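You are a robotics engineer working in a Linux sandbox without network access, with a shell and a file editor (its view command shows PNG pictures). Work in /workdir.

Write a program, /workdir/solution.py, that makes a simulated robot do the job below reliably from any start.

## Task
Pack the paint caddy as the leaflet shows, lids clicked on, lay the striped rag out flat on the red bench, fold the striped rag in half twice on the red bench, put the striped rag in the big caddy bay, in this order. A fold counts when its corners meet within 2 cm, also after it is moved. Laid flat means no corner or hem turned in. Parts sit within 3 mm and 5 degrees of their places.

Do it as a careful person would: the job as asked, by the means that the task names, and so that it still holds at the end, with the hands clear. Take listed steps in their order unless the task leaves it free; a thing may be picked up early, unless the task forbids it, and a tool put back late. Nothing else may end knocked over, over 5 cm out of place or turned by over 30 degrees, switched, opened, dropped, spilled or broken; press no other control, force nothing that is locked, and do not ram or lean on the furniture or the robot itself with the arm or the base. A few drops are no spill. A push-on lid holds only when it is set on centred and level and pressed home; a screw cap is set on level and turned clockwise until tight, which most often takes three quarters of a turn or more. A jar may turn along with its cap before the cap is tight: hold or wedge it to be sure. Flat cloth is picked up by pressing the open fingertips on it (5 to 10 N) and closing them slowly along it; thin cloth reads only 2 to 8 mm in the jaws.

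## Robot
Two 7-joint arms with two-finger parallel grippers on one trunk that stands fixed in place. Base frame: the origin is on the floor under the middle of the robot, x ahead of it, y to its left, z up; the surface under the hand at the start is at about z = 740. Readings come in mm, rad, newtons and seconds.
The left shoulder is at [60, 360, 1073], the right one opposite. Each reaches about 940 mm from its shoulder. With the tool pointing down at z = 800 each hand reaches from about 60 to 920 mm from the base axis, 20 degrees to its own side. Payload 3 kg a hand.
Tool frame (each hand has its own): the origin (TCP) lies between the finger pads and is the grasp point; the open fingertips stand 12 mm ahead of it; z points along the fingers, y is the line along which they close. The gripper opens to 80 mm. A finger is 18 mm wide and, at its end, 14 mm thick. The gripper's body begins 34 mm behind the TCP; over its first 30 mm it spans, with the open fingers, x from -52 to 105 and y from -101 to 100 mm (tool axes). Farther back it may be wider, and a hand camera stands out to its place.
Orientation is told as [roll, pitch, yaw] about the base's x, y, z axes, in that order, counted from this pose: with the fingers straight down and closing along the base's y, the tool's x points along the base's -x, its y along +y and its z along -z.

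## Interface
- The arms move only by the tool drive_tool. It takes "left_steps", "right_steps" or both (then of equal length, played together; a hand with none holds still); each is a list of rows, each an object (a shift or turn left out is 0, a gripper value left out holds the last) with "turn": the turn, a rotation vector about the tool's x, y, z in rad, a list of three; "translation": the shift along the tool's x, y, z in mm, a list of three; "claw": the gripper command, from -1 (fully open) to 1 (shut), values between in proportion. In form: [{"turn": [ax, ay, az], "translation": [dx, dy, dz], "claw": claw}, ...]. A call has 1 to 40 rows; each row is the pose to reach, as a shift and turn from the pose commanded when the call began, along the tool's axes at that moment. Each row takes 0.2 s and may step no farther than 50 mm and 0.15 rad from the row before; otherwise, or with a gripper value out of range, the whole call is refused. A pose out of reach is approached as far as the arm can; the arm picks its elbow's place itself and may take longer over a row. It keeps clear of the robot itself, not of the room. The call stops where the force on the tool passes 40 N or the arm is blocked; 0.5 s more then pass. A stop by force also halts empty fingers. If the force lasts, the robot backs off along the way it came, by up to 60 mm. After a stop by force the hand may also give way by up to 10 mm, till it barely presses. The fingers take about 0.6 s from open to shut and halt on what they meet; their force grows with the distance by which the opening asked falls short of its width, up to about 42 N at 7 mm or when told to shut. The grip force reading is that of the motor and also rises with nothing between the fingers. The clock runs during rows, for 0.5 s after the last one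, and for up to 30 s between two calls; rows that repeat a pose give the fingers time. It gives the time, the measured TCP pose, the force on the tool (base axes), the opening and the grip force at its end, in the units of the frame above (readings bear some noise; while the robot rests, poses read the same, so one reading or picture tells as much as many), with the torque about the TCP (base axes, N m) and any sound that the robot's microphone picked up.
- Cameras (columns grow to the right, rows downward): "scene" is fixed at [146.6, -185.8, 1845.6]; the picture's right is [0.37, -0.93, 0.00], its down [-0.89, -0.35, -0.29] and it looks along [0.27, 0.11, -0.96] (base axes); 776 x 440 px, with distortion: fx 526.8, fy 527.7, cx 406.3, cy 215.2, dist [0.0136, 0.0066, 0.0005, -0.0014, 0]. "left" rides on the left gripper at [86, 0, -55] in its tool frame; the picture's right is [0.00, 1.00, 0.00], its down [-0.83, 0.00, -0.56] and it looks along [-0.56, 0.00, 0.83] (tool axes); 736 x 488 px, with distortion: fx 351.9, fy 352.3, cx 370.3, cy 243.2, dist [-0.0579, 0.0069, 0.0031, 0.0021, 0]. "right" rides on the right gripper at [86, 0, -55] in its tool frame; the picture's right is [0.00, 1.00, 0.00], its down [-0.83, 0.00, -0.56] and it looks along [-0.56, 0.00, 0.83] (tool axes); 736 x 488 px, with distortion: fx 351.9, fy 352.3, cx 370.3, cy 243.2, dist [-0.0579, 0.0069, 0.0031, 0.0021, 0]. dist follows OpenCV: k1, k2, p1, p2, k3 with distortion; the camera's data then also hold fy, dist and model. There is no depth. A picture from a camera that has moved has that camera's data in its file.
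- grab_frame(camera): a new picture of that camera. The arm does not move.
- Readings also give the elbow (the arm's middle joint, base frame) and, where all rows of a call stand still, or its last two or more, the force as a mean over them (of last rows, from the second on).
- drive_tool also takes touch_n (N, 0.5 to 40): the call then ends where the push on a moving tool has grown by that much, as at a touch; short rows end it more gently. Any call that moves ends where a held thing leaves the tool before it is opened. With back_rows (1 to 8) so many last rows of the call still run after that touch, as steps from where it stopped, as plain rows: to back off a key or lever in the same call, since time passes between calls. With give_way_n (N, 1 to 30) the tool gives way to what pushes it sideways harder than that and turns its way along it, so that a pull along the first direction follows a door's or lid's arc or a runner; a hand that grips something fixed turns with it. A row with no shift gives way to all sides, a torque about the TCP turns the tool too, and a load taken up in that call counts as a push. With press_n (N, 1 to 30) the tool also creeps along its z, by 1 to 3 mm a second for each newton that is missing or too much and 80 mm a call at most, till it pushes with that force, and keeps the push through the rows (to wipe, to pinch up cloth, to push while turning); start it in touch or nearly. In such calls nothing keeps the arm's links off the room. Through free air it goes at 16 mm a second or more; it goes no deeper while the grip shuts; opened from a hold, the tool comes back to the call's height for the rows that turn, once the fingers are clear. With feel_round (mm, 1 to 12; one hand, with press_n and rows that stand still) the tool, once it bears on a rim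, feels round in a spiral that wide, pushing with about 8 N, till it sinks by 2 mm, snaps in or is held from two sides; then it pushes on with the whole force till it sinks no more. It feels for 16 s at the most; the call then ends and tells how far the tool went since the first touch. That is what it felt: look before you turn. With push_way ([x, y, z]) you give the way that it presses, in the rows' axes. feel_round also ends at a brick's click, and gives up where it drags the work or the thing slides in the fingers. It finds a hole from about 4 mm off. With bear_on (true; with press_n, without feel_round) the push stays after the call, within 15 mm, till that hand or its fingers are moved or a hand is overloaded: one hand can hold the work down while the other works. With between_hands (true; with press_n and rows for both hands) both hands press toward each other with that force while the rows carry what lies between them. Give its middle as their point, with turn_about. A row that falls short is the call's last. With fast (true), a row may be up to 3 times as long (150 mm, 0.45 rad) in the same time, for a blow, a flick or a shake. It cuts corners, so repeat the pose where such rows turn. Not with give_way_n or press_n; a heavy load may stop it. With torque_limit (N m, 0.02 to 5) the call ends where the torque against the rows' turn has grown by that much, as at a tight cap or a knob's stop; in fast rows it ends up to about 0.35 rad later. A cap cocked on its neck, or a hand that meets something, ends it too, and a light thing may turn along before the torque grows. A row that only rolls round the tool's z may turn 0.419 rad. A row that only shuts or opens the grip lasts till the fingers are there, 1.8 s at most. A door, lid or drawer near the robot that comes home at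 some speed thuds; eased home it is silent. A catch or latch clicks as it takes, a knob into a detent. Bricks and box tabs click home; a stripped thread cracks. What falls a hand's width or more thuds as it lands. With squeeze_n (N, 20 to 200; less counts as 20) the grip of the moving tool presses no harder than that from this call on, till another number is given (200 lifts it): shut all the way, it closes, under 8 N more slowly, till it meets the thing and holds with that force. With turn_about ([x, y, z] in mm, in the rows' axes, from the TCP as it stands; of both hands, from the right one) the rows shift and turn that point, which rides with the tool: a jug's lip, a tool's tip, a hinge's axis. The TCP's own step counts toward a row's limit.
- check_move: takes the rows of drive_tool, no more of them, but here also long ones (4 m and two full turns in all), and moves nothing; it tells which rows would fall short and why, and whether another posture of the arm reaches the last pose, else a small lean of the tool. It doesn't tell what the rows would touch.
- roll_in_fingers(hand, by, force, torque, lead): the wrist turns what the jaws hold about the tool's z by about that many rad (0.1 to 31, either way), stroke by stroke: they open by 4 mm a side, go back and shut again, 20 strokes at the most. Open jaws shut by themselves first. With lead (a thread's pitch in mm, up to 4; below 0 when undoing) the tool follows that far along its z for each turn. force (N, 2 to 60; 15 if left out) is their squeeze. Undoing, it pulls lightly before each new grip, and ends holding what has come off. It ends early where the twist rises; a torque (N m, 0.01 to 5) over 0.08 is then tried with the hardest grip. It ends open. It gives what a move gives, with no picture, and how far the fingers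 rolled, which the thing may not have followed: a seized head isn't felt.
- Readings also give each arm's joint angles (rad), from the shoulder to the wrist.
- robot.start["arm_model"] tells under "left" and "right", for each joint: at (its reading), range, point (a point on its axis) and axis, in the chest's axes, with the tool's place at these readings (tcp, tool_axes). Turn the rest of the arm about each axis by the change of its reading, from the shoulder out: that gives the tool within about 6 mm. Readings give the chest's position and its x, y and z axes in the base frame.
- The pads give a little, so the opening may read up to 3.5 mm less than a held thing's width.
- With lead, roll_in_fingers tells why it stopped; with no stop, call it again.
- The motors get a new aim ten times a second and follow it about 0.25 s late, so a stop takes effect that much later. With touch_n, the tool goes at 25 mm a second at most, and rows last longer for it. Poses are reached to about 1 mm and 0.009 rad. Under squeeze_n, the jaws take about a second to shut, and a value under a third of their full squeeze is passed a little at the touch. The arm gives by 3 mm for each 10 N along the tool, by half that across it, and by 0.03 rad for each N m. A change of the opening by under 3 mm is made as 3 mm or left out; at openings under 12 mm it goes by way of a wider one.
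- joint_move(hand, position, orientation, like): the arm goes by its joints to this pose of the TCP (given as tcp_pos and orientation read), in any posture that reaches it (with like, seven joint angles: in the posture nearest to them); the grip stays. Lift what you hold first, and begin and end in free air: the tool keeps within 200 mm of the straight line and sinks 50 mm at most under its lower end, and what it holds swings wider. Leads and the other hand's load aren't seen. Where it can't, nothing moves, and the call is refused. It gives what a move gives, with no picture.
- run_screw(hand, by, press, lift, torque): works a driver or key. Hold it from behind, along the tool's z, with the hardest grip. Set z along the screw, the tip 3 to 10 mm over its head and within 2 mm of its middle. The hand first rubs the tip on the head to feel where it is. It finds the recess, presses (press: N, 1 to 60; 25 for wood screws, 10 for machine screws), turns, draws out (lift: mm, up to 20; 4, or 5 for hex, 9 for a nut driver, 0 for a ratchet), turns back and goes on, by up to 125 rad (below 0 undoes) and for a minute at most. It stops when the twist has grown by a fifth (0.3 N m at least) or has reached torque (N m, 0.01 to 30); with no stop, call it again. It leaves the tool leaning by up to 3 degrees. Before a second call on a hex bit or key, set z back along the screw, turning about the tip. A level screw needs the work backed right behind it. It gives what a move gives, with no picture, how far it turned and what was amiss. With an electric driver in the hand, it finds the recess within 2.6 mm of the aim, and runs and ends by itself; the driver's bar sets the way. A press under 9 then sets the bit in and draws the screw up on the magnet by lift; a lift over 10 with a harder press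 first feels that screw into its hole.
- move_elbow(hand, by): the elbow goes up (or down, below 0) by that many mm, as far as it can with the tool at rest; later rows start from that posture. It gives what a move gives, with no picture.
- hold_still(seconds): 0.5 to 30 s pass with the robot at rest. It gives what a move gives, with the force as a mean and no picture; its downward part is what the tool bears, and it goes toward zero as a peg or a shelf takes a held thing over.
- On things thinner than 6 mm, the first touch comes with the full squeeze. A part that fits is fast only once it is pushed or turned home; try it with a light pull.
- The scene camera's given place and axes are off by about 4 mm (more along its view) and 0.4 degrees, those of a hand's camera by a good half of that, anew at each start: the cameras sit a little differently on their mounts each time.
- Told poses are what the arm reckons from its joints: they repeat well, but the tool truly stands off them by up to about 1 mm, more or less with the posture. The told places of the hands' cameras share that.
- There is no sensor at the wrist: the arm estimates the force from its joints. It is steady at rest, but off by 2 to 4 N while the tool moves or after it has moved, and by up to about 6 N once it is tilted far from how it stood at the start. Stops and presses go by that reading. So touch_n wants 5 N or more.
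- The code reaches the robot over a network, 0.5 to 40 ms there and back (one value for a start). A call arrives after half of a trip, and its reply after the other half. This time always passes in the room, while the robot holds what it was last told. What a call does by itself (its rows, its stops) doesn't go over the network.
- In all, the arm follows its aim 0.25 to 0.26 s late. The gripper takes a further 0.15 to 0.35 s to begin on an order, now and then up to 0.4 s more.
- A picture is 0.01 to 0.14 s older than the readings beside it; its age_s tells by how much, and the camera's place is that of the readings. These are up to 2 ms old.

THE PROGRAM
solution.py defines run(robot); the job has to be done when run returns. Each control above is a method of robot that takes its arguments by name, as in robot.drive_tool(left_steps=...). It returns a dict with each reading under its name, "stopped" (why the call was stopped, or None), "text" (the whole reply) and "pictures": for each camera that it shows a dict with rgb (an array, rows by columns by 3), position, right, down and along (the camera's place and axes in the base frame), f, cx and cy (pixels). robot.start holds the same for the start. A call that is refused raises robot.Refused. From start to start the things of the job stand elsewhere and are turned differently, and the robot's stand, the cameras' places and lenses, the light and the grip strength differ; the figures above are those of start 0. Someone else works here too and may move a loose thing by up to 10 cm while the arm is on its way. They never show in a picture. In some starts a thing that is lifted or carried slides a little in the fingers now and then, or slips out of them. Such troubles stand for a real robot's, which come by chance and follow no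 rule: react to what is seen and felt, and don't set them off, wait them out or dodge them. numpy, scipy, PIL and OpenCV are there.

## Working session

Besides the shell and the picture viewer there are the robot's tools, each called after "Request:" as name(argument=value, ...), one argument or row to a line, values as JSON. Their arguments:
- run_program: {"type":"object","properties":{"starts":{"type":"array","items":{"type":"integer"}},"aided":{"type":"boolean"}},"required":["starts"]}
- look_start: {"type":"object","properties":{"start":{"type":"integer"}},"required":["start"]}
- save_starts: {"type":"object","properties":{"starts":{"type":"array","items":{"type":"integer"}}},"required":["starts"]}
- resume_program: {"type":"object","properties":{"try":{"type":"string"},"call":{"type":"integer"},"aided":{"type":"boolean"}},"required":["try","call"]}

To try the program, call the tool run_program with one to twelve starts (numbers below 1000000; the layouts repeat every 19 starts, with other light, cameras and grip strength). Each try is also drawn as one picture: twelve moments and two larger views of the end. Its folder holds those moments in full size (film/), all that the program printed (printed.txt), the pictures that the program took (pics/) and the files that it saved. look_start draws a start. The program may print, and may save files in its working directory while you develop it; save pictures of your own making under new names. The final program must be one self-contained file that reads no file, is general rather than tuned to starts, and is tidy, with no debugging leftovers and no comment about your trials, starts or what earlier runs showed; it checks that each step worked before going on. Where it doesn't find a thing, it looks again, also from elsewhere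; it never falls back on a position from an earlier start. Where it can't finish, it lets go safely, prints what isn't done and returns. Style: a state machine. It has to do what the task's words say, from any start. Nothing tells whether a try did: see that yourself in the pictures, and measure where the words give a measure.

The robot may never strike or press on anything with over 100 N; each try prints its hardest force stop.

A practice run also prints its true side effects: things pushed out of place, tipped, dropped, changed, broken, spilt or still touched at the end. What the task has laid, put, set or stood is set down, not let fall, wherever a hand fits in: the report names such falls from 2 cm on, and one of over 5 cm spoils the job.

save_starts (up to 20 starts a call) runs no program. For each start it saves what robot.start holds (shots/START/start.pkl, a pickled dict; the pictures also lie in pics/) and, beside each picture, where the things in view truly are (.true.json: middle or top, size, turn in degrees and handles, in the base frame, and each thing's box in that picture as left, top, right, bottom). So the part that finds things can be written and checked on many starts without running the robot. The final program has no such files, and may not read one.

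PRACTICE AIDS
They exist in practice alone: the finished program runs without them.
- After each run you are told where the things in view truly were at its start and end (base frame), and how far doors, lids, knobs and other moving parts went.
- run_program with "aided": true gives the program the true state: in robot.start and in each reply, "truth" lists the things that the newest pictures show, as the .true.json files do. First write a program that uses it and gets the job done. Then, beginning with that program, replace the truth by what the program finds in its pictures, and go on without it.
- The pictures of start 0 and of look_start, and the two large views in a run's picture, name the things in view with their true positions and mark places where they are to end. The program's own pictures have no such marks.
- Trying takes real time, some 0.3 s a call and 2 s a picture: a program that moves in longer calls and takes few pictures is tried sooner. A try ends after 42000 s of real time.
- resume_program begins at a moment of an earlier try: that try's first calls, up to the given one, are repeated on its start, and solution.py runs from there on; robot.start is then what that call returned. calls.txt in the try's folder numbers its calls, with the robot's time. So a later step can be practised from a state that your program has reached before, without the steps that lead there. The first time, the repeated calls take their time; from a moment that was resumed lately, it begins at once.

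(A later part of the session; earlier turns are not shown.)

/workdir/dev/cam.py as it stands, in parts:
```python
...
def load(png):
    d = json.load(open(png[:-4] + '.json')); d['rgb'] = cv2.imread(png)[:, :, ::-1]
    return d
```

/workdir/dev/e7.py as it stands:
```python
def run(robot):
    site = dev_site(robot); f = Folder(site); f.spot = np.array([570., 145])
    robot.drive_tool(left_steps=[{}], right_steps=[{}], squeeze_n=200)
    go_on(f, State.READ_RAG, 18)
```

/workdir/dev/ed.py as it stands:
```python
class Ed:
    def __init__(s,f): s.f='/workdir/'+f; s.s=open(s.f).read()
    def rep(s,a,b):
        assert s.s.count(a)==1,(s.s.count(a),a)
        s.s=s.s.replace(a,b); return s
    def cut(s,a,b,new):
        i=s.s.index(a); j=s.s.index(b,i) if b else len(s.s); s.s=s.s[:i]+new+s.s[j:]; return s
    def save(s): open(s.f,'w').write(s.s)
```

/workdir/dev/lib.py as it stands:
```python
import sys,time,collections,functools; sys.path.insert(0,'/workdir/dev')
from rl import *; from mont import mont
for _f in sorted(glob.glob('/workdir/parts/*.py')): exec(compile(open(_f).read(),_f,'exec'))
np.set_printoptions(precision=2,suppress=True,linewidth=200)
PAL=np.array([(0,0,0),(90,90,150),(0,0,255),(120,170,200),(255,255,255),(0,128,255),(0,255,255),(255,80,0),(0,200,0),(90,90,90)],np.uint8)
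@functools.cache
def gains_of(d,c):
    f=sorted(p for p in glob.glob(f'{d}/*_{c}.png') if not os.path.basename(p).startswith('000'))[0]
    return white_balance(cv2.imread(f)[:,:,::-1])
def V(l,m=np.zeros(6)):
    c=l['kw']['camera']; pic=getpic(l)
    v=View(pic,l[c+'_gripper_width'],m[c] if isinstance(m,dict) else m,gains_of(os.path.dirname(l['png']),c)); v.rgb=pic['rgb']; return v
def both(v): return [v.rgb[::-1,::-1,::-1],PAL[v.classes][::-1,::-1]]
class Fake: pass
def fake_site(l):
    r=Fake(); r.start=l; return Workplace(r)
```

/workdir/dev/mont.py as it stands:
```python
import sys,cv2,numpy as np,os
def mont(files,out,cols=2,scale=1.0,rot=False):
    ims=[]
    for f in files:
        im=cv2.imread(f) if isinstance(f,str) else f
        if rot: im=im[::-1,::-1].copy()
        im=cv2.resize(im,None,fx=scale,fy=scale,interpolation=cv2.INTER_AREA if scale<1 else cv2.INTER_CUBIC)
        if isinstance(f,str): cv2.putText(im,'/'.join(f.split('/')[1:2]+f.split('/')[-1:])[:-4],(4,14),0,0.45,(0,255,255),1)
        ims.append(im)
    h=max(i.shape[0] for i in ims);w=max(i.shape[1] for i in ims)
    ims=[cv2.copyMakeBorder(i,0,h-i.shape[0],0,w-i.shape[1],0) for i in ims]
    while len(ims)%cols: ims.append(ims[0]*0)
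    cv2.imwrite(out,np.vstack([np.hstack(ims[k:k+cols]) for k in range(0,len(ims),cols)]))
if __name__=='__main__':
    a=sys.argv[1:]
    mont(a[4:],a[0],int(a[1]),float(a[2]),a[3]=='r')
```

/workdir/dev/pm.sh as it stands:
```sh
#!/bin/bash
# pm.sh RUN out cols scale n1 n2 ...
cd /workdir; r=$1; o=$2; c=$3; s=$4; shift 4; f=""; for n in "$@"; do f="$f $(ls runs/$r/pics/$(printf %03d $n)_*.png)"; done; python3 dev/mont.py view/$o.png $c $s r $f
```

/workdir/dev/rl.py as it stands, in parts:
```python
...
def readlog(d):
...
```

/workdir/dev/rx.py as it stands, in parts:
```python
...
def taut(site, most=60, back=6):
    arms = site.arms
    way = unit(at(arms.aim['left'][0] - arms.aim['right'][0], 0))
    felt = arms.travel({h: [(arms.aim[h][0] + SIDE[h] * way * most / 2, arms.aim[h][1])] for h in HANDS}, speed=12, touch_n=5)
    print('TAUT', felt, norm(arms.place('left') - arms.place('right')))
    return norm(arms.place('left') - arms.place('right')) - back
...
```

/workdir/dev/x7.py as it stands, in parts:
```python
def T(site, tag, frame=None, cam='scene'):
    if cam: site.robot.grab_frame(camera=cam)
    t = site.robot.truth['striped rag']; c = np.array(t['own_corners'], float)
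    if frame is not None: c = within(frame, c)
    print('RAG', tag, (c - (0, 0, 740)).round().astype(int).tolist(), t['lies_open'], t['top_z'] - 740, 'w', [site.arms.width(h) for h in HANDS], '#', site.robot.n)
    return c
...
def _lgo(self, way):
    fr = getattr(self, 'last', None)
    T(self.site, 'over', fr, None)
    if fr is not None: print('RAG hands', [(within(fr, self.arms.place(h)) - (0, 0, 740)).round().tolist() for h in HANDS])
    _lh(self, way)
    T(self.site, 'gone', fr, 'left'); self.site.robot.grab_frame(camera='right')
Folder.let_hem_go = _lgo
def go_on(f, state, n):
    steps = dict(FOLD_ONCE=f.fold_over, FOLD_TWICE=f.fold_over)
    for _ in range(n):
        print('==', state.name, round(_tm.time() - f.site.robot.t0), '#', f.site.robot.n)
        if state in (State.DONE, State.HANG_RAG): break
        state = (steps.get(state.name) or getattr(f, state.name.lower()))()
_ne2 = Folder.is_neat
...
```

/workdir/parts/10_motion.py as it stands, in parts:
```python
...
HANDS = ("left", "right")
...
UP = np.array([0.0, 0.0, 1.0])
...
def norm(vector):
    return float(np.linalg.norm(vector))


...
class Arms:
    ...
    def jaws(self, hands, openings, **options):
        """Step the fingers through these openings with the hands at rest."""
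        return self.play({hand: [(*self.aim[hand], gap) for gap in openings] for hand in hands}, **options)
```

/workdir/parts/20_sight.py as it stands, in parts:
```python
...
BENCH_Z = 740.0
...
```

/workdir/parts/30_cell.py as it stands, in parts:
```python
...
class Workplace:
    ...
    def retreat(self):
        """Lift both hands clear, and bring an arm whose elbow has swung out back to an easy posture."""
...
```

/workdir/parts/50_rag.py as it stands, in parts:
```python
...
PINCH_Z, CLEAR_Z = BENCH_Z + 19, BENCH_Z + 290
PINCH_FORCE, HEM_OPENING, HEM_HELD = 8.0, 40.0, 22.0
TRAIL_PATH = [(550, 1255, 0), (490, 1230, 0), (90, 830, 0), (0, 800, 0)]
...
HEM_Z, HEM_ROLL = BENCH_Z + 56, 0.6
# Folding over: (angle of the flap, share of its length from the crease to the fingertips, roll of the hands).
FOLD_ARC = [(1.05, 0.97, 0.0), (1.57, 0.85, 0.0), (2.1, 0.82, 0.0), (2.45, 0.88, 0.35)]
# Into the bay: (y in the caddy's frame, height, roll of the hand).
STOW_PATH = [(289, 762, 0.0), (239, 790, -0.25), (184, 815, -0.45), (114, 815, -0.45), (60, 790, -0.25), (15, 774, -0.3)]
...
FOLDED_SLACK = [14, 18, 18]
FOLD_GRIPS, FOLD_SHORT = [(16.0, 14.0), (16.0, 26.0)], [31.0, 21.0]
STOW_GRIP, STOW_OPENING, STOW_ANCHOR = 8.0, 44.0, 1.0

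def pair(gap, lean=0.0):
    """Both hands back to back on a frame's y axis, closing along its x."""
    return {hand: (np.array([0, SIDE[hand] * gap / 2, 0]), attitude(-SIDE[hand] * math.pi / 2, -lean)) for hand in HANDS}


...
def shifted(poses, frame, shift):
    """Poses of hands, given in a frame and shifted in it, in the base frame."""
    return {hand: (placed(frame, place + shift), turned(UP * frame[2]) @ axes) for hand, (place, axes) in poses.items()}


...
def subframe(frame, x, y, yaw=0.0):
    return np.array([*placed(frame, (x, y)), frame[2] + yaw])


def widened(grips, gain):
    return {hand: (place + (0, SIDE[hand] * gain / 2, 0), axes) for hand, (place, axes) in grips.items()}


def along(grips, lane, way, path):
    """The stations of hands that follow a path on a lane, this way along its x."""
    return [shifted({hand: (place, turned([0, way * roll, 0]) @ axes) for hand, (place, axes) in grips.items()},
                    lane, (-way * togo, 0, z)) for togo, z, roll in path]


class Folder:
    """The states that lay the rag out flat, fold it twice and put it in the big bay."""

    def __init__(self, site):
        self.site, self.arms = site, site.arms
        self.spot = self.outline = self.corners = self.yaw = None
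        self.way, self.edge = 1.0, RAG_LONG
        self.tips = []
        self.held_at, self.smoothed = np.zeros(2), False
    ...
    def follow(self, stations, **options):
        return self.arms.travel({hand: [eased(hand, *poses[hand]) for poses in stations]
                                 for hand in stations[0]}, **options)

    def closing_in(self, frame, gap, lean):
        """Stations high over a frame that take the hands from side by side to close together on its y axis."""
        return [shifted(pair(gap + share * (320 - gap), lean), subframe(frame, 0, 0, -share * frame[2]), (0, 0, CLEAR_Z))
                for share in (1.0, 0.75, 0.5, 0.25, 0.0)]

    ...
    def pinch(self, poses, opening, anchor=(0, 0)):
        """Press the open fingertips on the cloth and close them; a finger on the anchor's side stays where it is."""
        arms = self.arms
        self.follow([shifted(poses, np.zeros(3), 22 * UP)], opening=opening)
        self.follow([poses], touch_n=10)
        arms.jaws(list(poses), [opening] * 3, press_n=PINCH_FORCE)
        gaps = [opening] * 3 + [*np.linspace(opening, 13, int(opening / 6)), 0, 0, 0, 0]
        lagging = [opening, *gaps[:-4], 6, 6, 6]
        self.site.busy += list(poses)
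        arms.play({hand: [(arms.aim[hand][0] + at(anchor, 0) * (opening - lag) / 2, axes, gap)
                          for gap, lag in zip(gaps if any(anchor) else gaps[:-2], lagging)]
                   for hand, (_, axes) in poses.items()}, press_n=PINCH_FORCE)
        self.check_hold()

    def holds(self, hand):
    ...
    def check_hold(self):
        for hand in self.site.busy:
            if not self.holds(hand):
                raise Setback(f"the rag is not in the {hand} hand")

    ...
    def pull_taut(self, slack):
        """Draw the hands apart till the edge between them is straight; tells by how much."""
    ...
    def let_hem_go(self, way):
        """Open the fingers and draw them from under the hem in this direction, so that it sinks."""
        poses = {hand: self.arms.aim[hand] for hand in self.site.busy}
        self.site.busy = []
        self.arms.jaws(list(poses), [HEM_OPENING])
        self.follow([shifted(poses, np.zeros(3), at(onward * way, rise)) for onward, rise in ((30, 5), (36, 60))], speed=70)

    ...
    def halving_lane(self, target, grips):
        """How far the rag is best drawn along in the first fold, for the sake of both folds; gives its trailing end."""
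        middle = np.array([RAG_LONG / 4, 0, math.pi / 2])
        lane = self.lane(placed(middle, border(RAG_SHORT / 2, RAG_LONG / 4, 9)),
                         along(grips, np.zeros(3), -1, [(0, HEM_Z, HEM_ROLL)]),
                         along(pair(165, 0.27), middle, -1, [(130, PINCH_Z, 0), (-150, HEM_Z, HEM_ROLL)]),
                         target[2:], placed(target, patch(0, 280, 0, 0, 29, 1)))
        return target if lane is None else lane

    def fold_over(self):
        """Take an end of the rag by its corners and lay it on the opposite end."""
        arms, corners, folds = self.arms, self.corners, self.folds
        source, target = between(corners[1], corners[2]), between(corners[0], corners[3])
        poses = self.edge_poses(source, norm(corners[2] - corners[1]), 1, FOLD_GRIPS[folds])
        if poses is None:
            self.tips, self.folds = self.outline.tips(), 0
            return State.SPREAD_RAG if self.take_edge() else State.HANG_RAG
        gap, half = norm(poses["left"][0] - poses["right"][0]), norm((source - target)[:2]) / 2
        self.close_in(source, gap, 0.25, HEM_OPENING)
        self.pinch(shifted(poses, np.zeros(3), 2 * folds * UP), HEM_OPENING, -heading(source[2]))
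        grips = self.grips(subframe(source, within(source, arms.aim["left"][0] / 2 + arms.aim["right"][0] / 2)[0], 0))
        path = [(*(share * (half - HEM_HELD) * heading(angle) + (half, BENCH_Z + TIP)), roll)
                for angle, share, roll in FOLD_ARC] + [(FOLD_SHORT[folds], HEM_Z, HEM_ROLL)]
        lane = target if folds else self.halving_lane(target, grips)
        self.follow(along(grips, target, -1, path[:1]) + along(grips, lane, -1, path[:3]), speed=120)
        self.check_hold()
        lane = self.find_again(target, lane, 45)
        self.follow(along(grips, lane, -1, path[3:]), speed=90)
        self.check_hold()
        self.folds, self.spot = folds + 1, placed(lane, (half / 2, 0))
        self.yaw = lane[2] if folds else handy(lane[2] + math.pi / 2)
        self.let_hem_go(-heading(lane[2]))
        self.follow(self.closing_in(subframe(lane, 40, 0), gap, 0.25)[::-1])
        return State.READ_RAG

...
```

View /workdir/view/a.png

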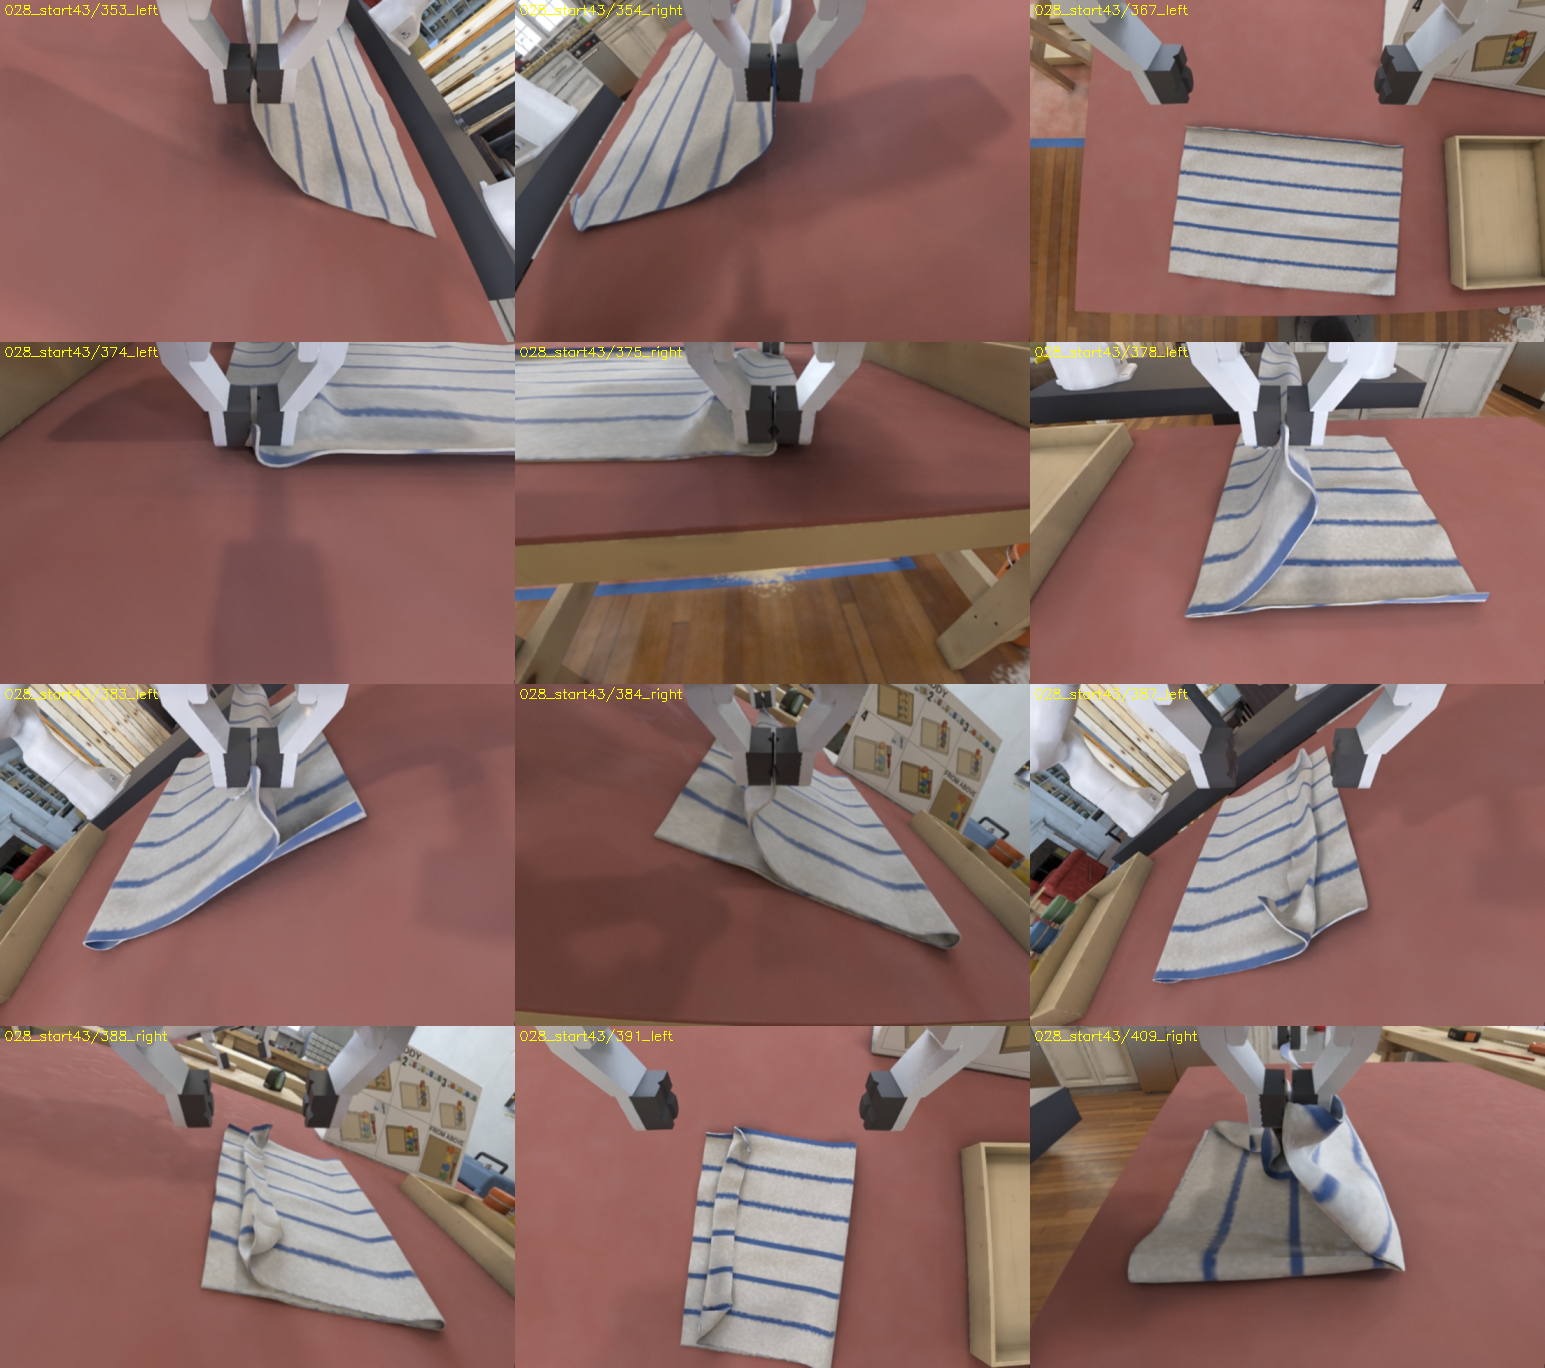

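```bash
cd /workdir
cd dev; python3 - <<'E'
from lib import *
d='/workdir/runs/028_start43/pics/'
im=[cv2.imread(d+n+'.png')[::-1,::-1][0:260,220:520].copy() for n in ('375_right','379_right','384_right','374_left','378_left','383_left')]
mont(im,'/workdir/view/a.png',3,1.7)
E
grep -E "#(7[0-9]|8[0-9]) t" ../runs/028_start43/printed.txt | cut -c1-60 | head -3; python3 - <<'E'
from lib import *
for l in readlog('/workdir/runs/028_start43'):
    if l['call']=='drive_tool' and l['n']>38: print(l['n'],np.array(l['right_tcp_pos']).round(),np.array(l['right_orientation']),np.array(l['right_joint angles']),'|',np.array(l['left_joint angles']))
import pickle
m=pickle.load(open('/workdir/shots/0/start.pkl','rb'))['arm_model']['right']; print([j['range'] for j in (m['joints'] if 'joints' in m else m.values()) if isinstance(j,dict)])
E
```

```text
  #70 t=531.4 r=11.6 L3 [723.1, 208.5, 755.4] o[-0.01, -0.26
  #71 t=535.1 r=38.3 L13 [707.4, 209.4, 755.8] o[0.014, -0.2
  #74 t=538.1 r=36.6 L12 [536.0, 229.6, 840.4] o[0.007, -0.2
39 [ 546. -191. 1031.] [ 0.01 -0.24  1.57] [-0.01 -0.08  0.27  2.29  0.33  0.9  -1.51] | [-0.25 -0.03  0.64  2.24  0.33  0.85 -1.39]
40 [ 413.  -18. 1029.] [-0.01 -0.25 -0.11] [-0.37 -0.45  1.16  2.43  0.31  0.76  0.69] | [ 0.16  0.85  0.69  1.04 -0.38  1.45 -2.52]
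41 [414.  -3. 781.] [-0.01 -0.27 -0.11] [-1.52 -0.6   2.5   2.41  0.63  0.16  0.57] | [ 0.22  1.18  0.56  1.06 -0.46  1.21 -2.53]
42 [415.  -3. 759.] [-0.01 -0.27 -0.11] [-1.59 -0.65  2.58  2.38  0.67  0.12  0.55] | [ 0.23  1.22  0.55  1.03 -0.47  1.19 -2.53]
43 [416.  -2. 756.] [ 0.   -0.27 -0.11] [-1.62 -0.66  2.61  2.37  0.68  0.11  0.53] | [ 0.23  1.23  0.55  1.03 -0.47  1.19 -2.53]
44 [419.  14. 756.] [ 0.   -0.27 -0.1 ] [-1.59 -0.69  2.58  2.33  0.67  0.14  0.56] | [ 0.2   1.2   0.54  1.1  -0.48  1.16 -2.54]
47 [429. 100. 885.] [-0.   -0.27 -0.1 ] [-1.27 -0.58  2.21  2.16  0.42  0.53  0.81] | [-0.02  0.87  0.6   1.35 -0.41  1.25 -2.63]
52 [448. 230. 795.] [-0.51 -0.29  0.03] [-1.58 -1.28  2.33  1.07  0.3   1.34  1.03] | [-0.5   1.1   0.78  1.5  -0.14  1.   -3.18]
55 [447. 230. 796.] [-0.51 -0.29  0.03] [-1.58 -1.27  2.33  1.07  0.3   1.34  1.03] | [-0.5   1.1   0.79  1.5  -0.14  1.   -3.19]
56 [451. 267. 856.] [-0.38 -0.37 -0.02] [-1.57 -1.21  2.3   1.04  0.29  1.31  1.08] | [-0.59  1.    0.83  1.51 -0.11  1.11 -3.19]
59 [ 578.   49. 1030.] [-0.   -0.25  1.58] [-1.88 -0.39  2.42  1.8   0.56  0.97 -1.28] | [-0.65 -0.02  0.56  2.21  0.31  1.   -1.84]
60 [ 560. -398. 1073.] [ 0.45  0.35 -0.  ] [-2.28 -0.27  1.96  1.89  0.55  1.66 -0.38] | [-0.06  0.75  0.55  1.25 -0.16  1.7   0.46]
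62 [ 560. -399. 1073.] [0.44 0.35 0.  ] [-2.28 -0.27  1.96  1.89  0.55  1.66 -0.38] | [-0.23  0.54  0.49  1.59  0.12  1.42  0.81]
64 [ 560. -399. 1073.] [0.44 0.35 0.  ] [-2.28 -0.27  1.96  1.89  0.55  1.66 -0.38] | [ 0.09  0.82  0.58  1.13 -0.41  1.81  0.03]
66 [ 726.  -32. 1031.] [ 0.   -0.24  1.57] [-2.25 -0.72  2.44  1.31  0.71  1.24 -1.47] | [-0.69  0.59  0.92  1.63 -0.24  1.1  -1.34]
67 [ 714.   47. 1031.] [ 0.   -0.24  1.42] [-2.17 -0.8   2.42  1.2   0.75  1.23 -1.21] | [-0.51  0.7   0.9   1.48 -0.3   1.18 -1.36]
68 [698.  48. 784.] [-0.01 -0.27  1.42] [-2.14 -1.11  2.49  1.33  1.05  0.87 -1.43] | [-0.43  1.01  0.72  1.62 -0.48  0.76 -1.34]
69 [698.  49. 762.] [-0.01 -0.27  1.42] [-2.15 -1.15  2.51  1.3   1.07  0.85 -1.43] | [-0.42  1.05  0.69  1.6  -0.49  0.73 -1.35]
70 [699.  51. 756.] [ 0.   -0.27  1.42] [-2.16 -1.17  2.51  1.27  1.07  0.86 -1.43] | [-0.41  1.05  0.69  1.6  -0.49  0.73 -1.35]
71 [684.  54. 756.] [-0.01 -0.27  1.42] [-2.12 -1.14  2.52  1.35  1.1   0.82 -1.45] | [-0.44  1.01  0.69  1.7  -0.51  0.66 -1.33]
74 [510.  73. 838.] [-0.   -0.27  1.42] [-1.67 -0.68  2.41  2.    1.1   0.64 -1.43] | [-0.86  0.53  0.99  2.42 -0.36  0.46 -1.34]
79 [440.  80. 796.] [-0.62 -0.22  1.58] [-1.29 -0.95  2.4   2.03  1.97 -0.02 -2.02] | [-1.47  1.29  1.09  2.64 -2.46  0.61 -0.21]
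82 [440.  80. 796.] [-0.62 -0.22  1.58] [-1.29 -0.94  2.4   2.03  1.97 -0.02 -2.02] | [-1.47  1.29  1.09  2.64 -2.46  0.61 -0.21]
83 [404.  85. 857.] [-0.62 -0.22  1.58] [-1.51 -0.63  2.71  2.09  1.88 -0.32 -2.13] | [-1.55  0.98  1.4   2.77 -1.63  0.65 -0.53]
86 [422.  81. 916.] [-0.42 -0.24  1.53] [-1.9  -0.49  2.88  1.8   2.84 -0.47 -3.34] | [-1.61  1.03  1.71  2.67 -1.11  0.9  -0.77]
[]
```

View /workdir/view/a.png

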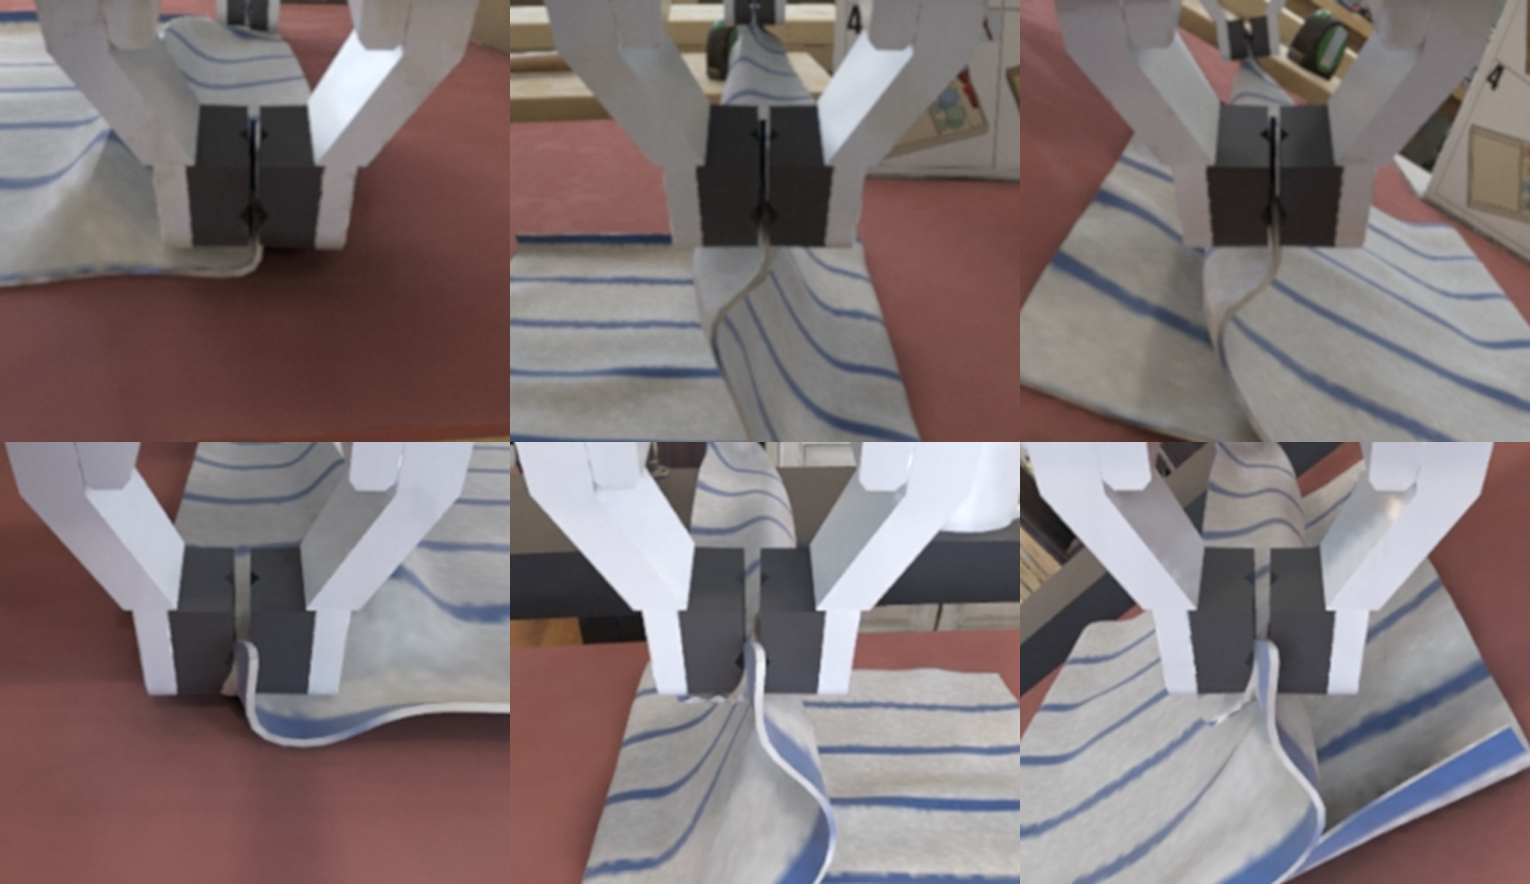

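```bash
cd /workdir && cat dev/e4_021.py; grep -vE "^\s+#" runs/021_start9/printed.txt | cut -c1-200 | head -40; ls runs/021_start9/pics | grep png | tr '\n' ' '
```

```text
def run(robot):
    site = dev_site(robot); arms = site.arms
    c = corners(site, 'flat', 'left')
    mid = c[:, :2].mean(0); line = bearing(c[0] + c[3] - c[1] - c[2])
    arms.travel({h: arms.route(h, *p, 860) for h, p in tandem(at(mid, 860), math.pi / 2, 400, 0.25).items()})
    both(site, [tandem(at(mid, 860), math.pi / 4, 260, 0.25), tandem(at(mid, 860), line, 190, 0.25)], 240)
    pinch(site, {h: (p[:2], a) for h, (p, a) in tandem(at(mid, 0), line, 190, 0.25).items()}, z=760)
    corners(site, 'pinched', 'right')
    both(site, [tandem(at(mid, 970), line, 190, 0.25)] + [tandem(at(mid + s * (np.array([720, 12]) - mid), 970), line + s * (math.pi / 2 - line), 190, 0.25) for s in np.arange(1, 7) / 6], 150)
    corners(site, 'hung', 'right')
    both(site, [tandem((x, 12, z), math.pi / 2, 190, 0.25) for x, z in ((650, 935), (470, 785), (445, 765))])
    corners(site, 'laid', 'right')
    arms.jaws(HANDS, [40])
    to(site, **{h: [arms.aim[h][0] + UP * 100] for h in HANDS})
    c = top_view(site, 'left', (550, 12), 'folded', 330)
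    far = [k for k in range(4) if c[k][1] > 0]; near = [k for k in range(4) if c[k][1] < 0]
    a, b = c[near, :2].mean(0), c[far, :2].mean(0)
    line = bearing(b - a) - math.pi / 2
    u, v = heading(line), heading(line + math.pi / 2)
    mid = a - 110 * u + 20 * v
    both(site, [tandem(at(mid + (0, 100), 900), math.pi / 2, 330, 0.25), tandem(at(mid + (0, 50), 880), math.pi / 4, 220, 0.3), tandem(at(mid, 860), line, 130, 0.3)], 240)
    pinch(site, {h: (p[:2], a) for h, (p, a) in tandem(at(mid, 0), line, 130, 0.3).items()}, z=762, opening=46)
    c = corners(site, 'pinched', 'left')
    start = (arms.aim['left'][0] + arms.aim['right'][0]) / 2
    goal = at(c[far, :2].mean(0) - 110 * u - 32 * v, 778)
    path = [tandem(q, line, 130, 0.3, -0.4 * min(1, k / 8)) for k, q in enumerate(arc(start, goal, 95))]
    both(site, path[:5])
    corners(site, 'mid', 'left')
    both(site, path[5:])
    corners(site, 'over', 'left')
    arms.jaws(HANDS, [36])
    corners(site, 'open', 'left')
    to(site, speed=60, **{h: [arms.aim[h][0] + (0, 30, 12), arms.aim[h][0] + (0, 45, 60)] for h in HANDS})
    both(site, [tandem((540, 200, 900), math.pi / 4, 260, 0.25), tandem((540, 200, 900), math.pi / 2, 360, 0.25)], 240)
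    c = top_view(site, 'right', (540, 60), 'twice', 260)
    box = np.array(robot.truth['striped rag']['corners'])
    q = box[np.argsort(box[:, 1])[:2], :2].mean(0) + (0, 20)
    B = attitude(0)
    pinch(site, {'right': (q, B)}, opening=56, steps=7, force=8, z=762)
    corners(site, 'pinched', 'right')
    p = arms.aim['right'][0]
    to(site, speed=100, right=[(515, -90, 785), (515, -165, 835)], left=[((450, 200, 930), attitude(-1.4, -0.7))])
    corners(site, 'before', 'left')
    to(site, speed=70, right=[(515, -245, 830)])
    corners(site, 'over', 'left'); corners(site, 'over', 'right')
    to(site, speed=70, right=[(515, -290, 795), (515, -328, 788)])
    corners(site, 'laid', 'right')
    arms.jaws(['right'], [40])
    to(site, speed=60, right=[arms.aim['right'][0] + (0, -12, 15), arms.aim['right'][0] + (0, -25, 50)])
    c = top_view(site, 'right', (520, -280), 'bay', 300)
RAG flat [[757, -99, 741], [472, -90, 754], [477, 335, 741], [760, 319, 742]] {'lies_open': 0.97}
RAG pinched [[757, -85, 741], [473, -72, 753], [477, 318, 741], [765, 301, 743]] {'lies_open': 0.89}
RAG hung [[711, 157, 755], [747, -110, 755], [723, -137, 750], [714, 147, 751]] {'lies_open': 0.05}
RAG laid [[639, 163, 741], [642, -119, 757], [644, -136, 747], [640, 156, 742]] {'lies_open': 0.5}
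RAG folded [[639, 163, 741], [642, -119, 757], [644, -136, 747], [640, 156, 742]] [[427, 156, 743], [435, -137, 753], [644, -136, 747], [639, 163, 741]] 757.0 0.51
RAG pinched [[637, 147, 742], [636, -129, 761], [612, -141, 748], [640, 141, 743]] {'lies_open': 0.47}
RAG mid [[637, 145, 742], [638, -14, 861], [623, -27, 849], [640, 138, 743]] {'lies_open': 0.3}
RAG over [[638, 145, 742], [640, 99, 777], [625, 83, 769], [641, 138, 743]] {'lies_open': 0.25}
RAG open [[638, 145, 742], [642, 126, 770], [630, 120, 772], [641, 138, 743]] {'lies_open': 0.26}
RAG twice [[638, 146, 741], [643, 144, 746], [637, 130, 757], [641, 139, 741]] [[423, 15, 754], [637, -9, 743], [643, 144, 746], [429, 150, 741]] 773.0 0.26
RAG pinched [[638, 135, 741], [643, 133, 746], [632, 119, 755], [641, 128, 741]] {'lies_open': 0.24}
RAG before [[626, -78, 742], [625, -94, 746], [612, -107, 747], [629, -84, 741]] {'lies_open': 0.2}
RAG over [[625, -136, 741], [624, -152, 750], [610, -154, 775], [627, -141, 741]] {'lies_open': 0.22}
RAG over [[625, -135, 741], [624, -152, 750], [610, -154, 775], [627, -141, 741]] {'lies_open': 0.22}
RAG laid [[626, -203, 751], [624, -221, 752], [611, -237, 759], [627, -203, 749]] {'lies_open': 0.25}
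RAG bay [[625, -202, 751], [624, -221, 752], [611, -237, 759], [627, -202, 749]] [[410, -347, 760], [616, -363, 754], [627, -202, 749], [413, -197, 747]] 782.0 0.27
real 1098
                                                                                                                                                                                                        
329_scene.png 330_left.png 338_right.png 340_right.png 342_right.png 346_left.png 353_left.png 355_left.png 357_left.png 359_left.png 364_right.png 369_right.png 371_left.png 374_left.png 375_right.png 377_right.png 381_right.png 
```

```bash
cd /workdir && dev/pm.sh 021_start9 a 3 0.72 353 355 357 359 364 369 371 374 381; grep -n "def arc" -A8 dev/rx.py; grep -n "def pinch" -A18 dev/rx.py
```

```text
34:def arc(a, b, height, n=10):
35-    a, b = np.array(a, float), np.array(b, float)
36-    return [a + (b - a) * s + UP * height * math.sin(math.pi * s) for s in np.arange(1, n + 1) / n]
37-def taut(site, most=60, back=6):
38-    arms = site.arms
39-    way = unit(at(arms.aim['left'][0] - arms.aim['right'][0], 0))
40-    felt = arms.travel({h: [(arms.aim[h][0] + SIDE[h] * way * most / 2, arms.aim[h][1])] for h in HANDS}, speed=12, touch_n=5)
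41-    print('TAUT', felt, norm(arms.place('left') - arms.place('right')))
42-    return norm(arms.place('left') - arms.place('right')) - back
20:def pinch(site, spots, opening=40, steps=5, force=7, z=758):
21-    arms = site.arms
22-    arms.travel({h: arms.route(h, at(xy, z + 25), ax, 860) for h, (xy, ax) in spots.items()}, opening=opening)
23-    arms.travel({h: [(at(xy, z), ax)] for h, (xy, ax) in spots.items()}, speed=80)
24-    arms.jaws(list(spots), [opening] * 3, press_n=force)
25-    gaps = list(np.linspace(opening, 13, steps)[1:]) + [0] * 4
26-    arms.play({h: [(arms.aim[h][0] + arms.aim[h][1][:, 0] * 0.3 * ((k + 1) % 2), arms.aim[h][1], g) for k, g in enumerate(gaps)] for h in spots}, press_n=force)
27-def to(site, speed=240, **poses):
28-    site.arms.travel({h: [(np.array(p, float), site.arms.aim[h][1]) if len(p) == 3 else (np.array(p[0], float), p[1]) for p in ps] for h, ps in poses.items()}, speed=speed)
29-def top_view(site, hand='left', xy=(560, 170), tag='', distance=400):
30-    site.look_at(hand, at(xy, 740), distance, attitude(0, 0.35))
31-    t = site.robot.truth['striped rag']; c = np.array(t['own_corners'], float)
32-    print('RAG', tag, c.astype(int).tolist(), np.array(t['corners']).astype(int).tolist(), t['top_z'], t['lies_open'])
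33-    return c
34-def arc(a, b, height, n=10):
35-    a, b = np.array(a, float), np.array(b, float)
36-    return [a + (b - a) * s + UP * height * math.sin(math.pi * s) for s in np.arange(1, n + 1) / n]
37-def taut(site, most=60, back=6):
38-    arms = site.arms
```

View /workdir/view/a.png

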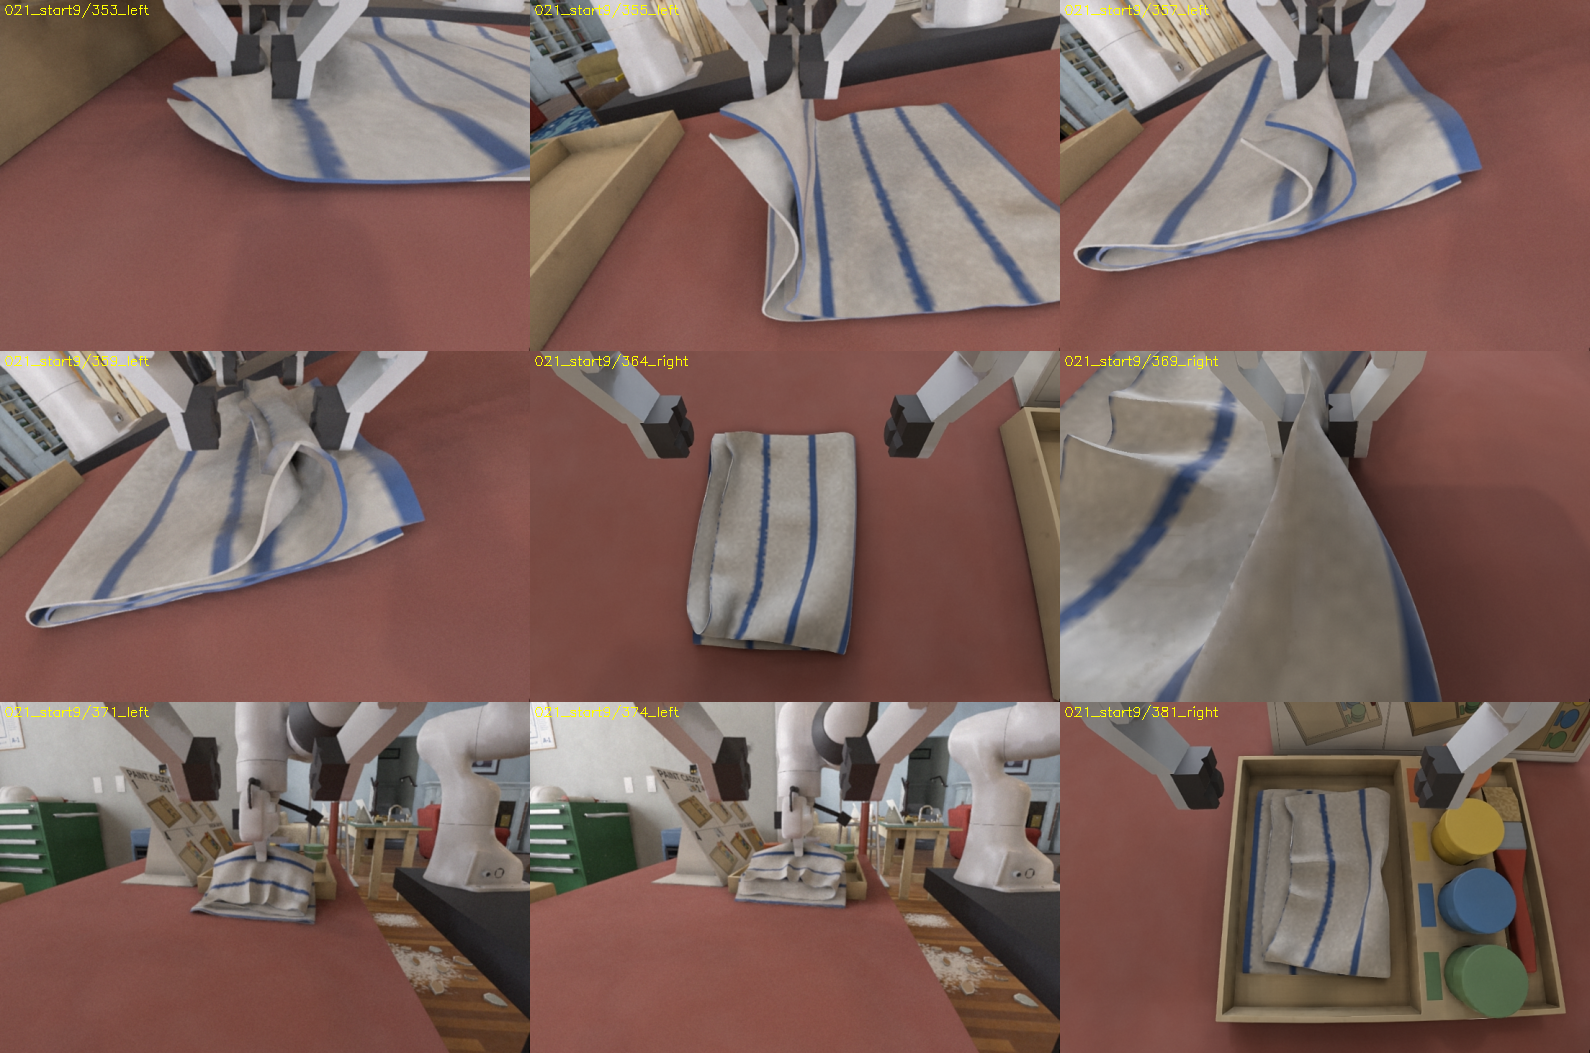

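```bash
cd /workdir/dev && python3 - <<'E'
from ed import *
e=Ed('parts/50_rag.py')
e.cut("# Folding over: (angle","# Into the bay","")
e.rep("FOLD_GRIPS, FOLD_SHORT = [(16.0, 14.0), (16.0, 26.0)], [31.0, 21.0]\n","FOLD_GRIPS, FOLD_BEYOND = [(16.0, 16.0), (16.0, 19.0)], [0.0, 6.0]\n")
e.rep("PINCH_FORCE, HEM_OPENING, HEM_HELD = 8.0, 40.0, 22.0","PINCH_FORCE, HEM_OPENING = 8.0, 40.0")
e.rep('''class Folder:''','''def fold_path(half, beyond):
    """Over a crease and down at a slant, so that the flap hangs straight; only the last bit draws it taut."""
    slant = [(togo - beyond, BENCH_Z + togo - 10, roll) for togo, roll in ((half, 0), (0.62 * half, 0), (56, 0.3))]
    return [(1.5 * half, BENCH_Z + 0.8 * half, 0), *slant, (21 - beyond, BENCH_Z + 38, 0.5)]


class Folder:''')
e.rep("along(grips, np.zeros(3), -1, [(0, HEM_Z, HEM_ROLL)]),","along(grips, np.zeros(3), -1, [(5, BENCH_Z + 40, 0.5)]),")
e.cut("        self.pinch(shifted(poses, np.zeros(3), 2 * folds","        self.check_hold()\n        lane = self.find_again",'''        self.pinch(shifted(poses, np.zeros(3), 2 * folds * UP), HEM_OPENING)
        grips, path = self.grips(subframe(source, -FOLD_GRIPS[folds][0], 0)), fold_path(half, FOLD_BEYOND[folds])
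        lane = subframe(target, 14, 0)
        self.follow(along(grips, lane, -1, path[:1]), speed=120)
        grips = widened(grips, self.pull_taut(0))
        lane = lane if folds else self.halving_lane(lane, grips)
        self.follow(along(grips, lane, -1, path[:3]), speed=120)
''')
e.rep('''        self.follow(self.closing_in(subframe(lane, 40, 0), gap, 0.25)[::-1])
''','''        self.follow(self.closing_in(subframe(lane, 130, 0), gap, 0.25)[::-1])
        self.site.retreat()
''')
e.rep("((30, 5), (36, 60))","((30, 8), (36, 60))")
e.save()
e=Ed('dev/x7.py')
e.rep("    T(self.site, 'gone', fr, 'left'); self.site.robot.grab_frame(camera='right')\n","""    T(self.site, 'gone', fr, 'left'); self.site.robot.grab_frame(camera='right')
    if fr is not None:
        g = pair(norm(self.arms.aim['left'][0] - self.arms.aim['right'][0]), .25); z = PINCH_Z + 3 + 3 * self.folds
        self.follow(along(g, fr, -1, [(70, z + 55, 0), (70, z, 0), (12, z, 0), (12, z - 6, 0)]), speed=70, opening=0)
        self.arms.jaws(HANDS, [0] * 3, press_n=5)
        self.follow(along(g, fr, -1, [(12, z + 70, 0)]), speed=120)
        T(self.site, 'stroked', fr, 'left'); self.site.robot.grab_frame(camera='right')
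""")
e.rep("def go_on","""_pt = Folder.pull_taut
def _pull(self, slack):
    T(self.site, 'lifted', None, 'left'); self.site.robot.grab_frame(camera='right')
    r = _pt(self, slack); T(self.site, f'taut {r:.0f}', None, 'left'); self.site.robot.grab_frame(camera='right')
    return r
Folder.pull_taut = _pull
def go_on""")
e.save()
Ed('dev/e7.py').rep("f.spot = np.array([570., 145])","f.spot = np.array([570., 185]); f.spreads = 1; f.smoothed = True").save()
E
cd ..; sed -n '318,330p' runs/028_start43/calls.txt | cut -c1-150; grep -E "#3[3-8] " runs/028_start43/printed.txt | cut -c1-100; cd dev;  K="((1,1),)" python3 t_dry.py 5; ./build.sh dev/e6.py dev/site.py.txt dev/x7.py dev/e7.py
```

```text
318 471.2 s grab_frame
319 473.9 s drive_tool
320 476.8 s drive_tool
321 477.9 s drive_tool
322 479.0 s drive_tool
323 481.8 s drive_tool
324 481.8 s grab_frame
325 485.4 s drive_tool
326 488.8 s drive_tool
327 490.7 s drive_tool
328 492.1 s drive_tool
329 493.2 s drive_tool
330 496.7 s drive_tool
  #33 t=473.9 r=8.6 L10 [468.0, 41.5, 812.9] o[-0.002, 0.0, -0.002] F[1.3, -1.8, 2.9] w0.0  
  #34 t=476.8 r=19.3 L12 [410.0, -5.5, 756.2] o[-0.002, 0.0, -0.002] F[1.5, -0.6, 2.4] w0.0  
  #35 t=477.9 r=11.0 L3 [409.8, -5.4, 754.0] o[-0.002, 0.0, -0.002] F[0.7, -0.9, 3.6] w0.0 {'press_n
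  #36 t=479.0 r=11.0 L3 [409.6, -6.3, 819.2] o[-0.002, 0.0, -0.002] F[2.1, -2.2, 1.3] w0.0  
  #37 t=481.8 r=9.2 L11 [644.1, 191.1, 1128.3] o[-0.004, 0.496, -0.005] F[1.0, 0.4, -0.7] w80.1  
  #38 pic left
1 5 [720. -25.] 13 175 [[135,475,-6,1]] 
2442 solution.py
```

Request:
resume_program(
  try="028_start43",
  call=323,
  aided=true,
)

```text
start 43: the program ran to its end; ended at 632 s after 100 calls; force stops 0; side effects: none; picture: runs/029_start43/film.png
truly, at the start (base frame, mm): green sample pot middle [407.0, 326.0, 771.0], turned -139.0 degrees; blue sample pot middle [515.0, 496.0, 771.0], turned -39.0 degrees; yellow sample pot middle [701.0, 390.0, 771.0], turned -10.0 degrees; orange sample pot middle [664.0, 276.0, 771.0], turned -111.0 degrees; sash brush middle [525.0, -55.0, 748.0], turned 75.0 degrees; green pot lid middle [538.0, 240.0, 747.0], turned -62.0 degrees; blue pot lid middle [489.0, 83.0, 747.0], turned 46.0 degrees; yellow pot lid middle [531.0, 371.0, 747.0], turned -18.0 degrees; orange pot lid middle [428.0, 213.0, 747.0], turned -63.0 degrees; striped rag middle [681.0, 96.0, 756.0], its own corners [[561.0, 106.0, 741.0], [643.0, 159.0, 742.0], [836.0, 137.0, 741.0], [728.0, 19.0, 777.0]], 23% lying open; red bench top [720.0, -25.0, 740.0], turned -90.0 degrees; big caddy bay top [565.0, -231.0, 746.0], turned -90.0 degrees; paint caddy middle [565.0, -300.0, 758.0], turned -90.0 degrees; leaflet middle [921.0, -229.0, 873.0], turned -97.0 degrees
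truly, at the end (base frame, mm): green sample pot middle [464.0, -373.0, 777.0], turned -142.0 degrees; blue sample pot middle [532.0, -373.0, 777.0], turned -37.0 degrees; yellow sample pot middle [600.0, -374.0, 777.0], turned -11.0 degrees; orange sample pot middle [668.0, -374.0, 777.0], turned -158.0 degrees; sash brush middle [565.0, -438.0, 768.0], turned -90.0 degrees; green pot lid middle [464.0, -373.0, 806.0], turned -75.0 degrees; blue pot lid middle [532.0, -373.0, 806.0], turned 48.0 degrees; yellow pot lid middle [600.0, -374.0, 806.0], turned -18.0 degrees; orange pot lid middle [668.0, -374.0, 806.0], turned -62.0 degrees; striped rag middle [561.0, -228.0, 751.0], its own corners [[637.0, -139.0, 767.0], [662.0, -166.0, 750.0], [661.0, -144.0, 747.0], [655.0, -156.0, 749.0]], 26% lying open; red bench top [720.0, -25.0, 740.0], turned -90.0 degrees; big caddy bay top [565.0, -230.0, 746.0], turned -90.0 degrees; paint caddy middle [565.0, -299.0, 758.0], turned -90.0 degrees; leaflet middle [921.0, -229.0, 873.0], turned -97.0 degrees
```

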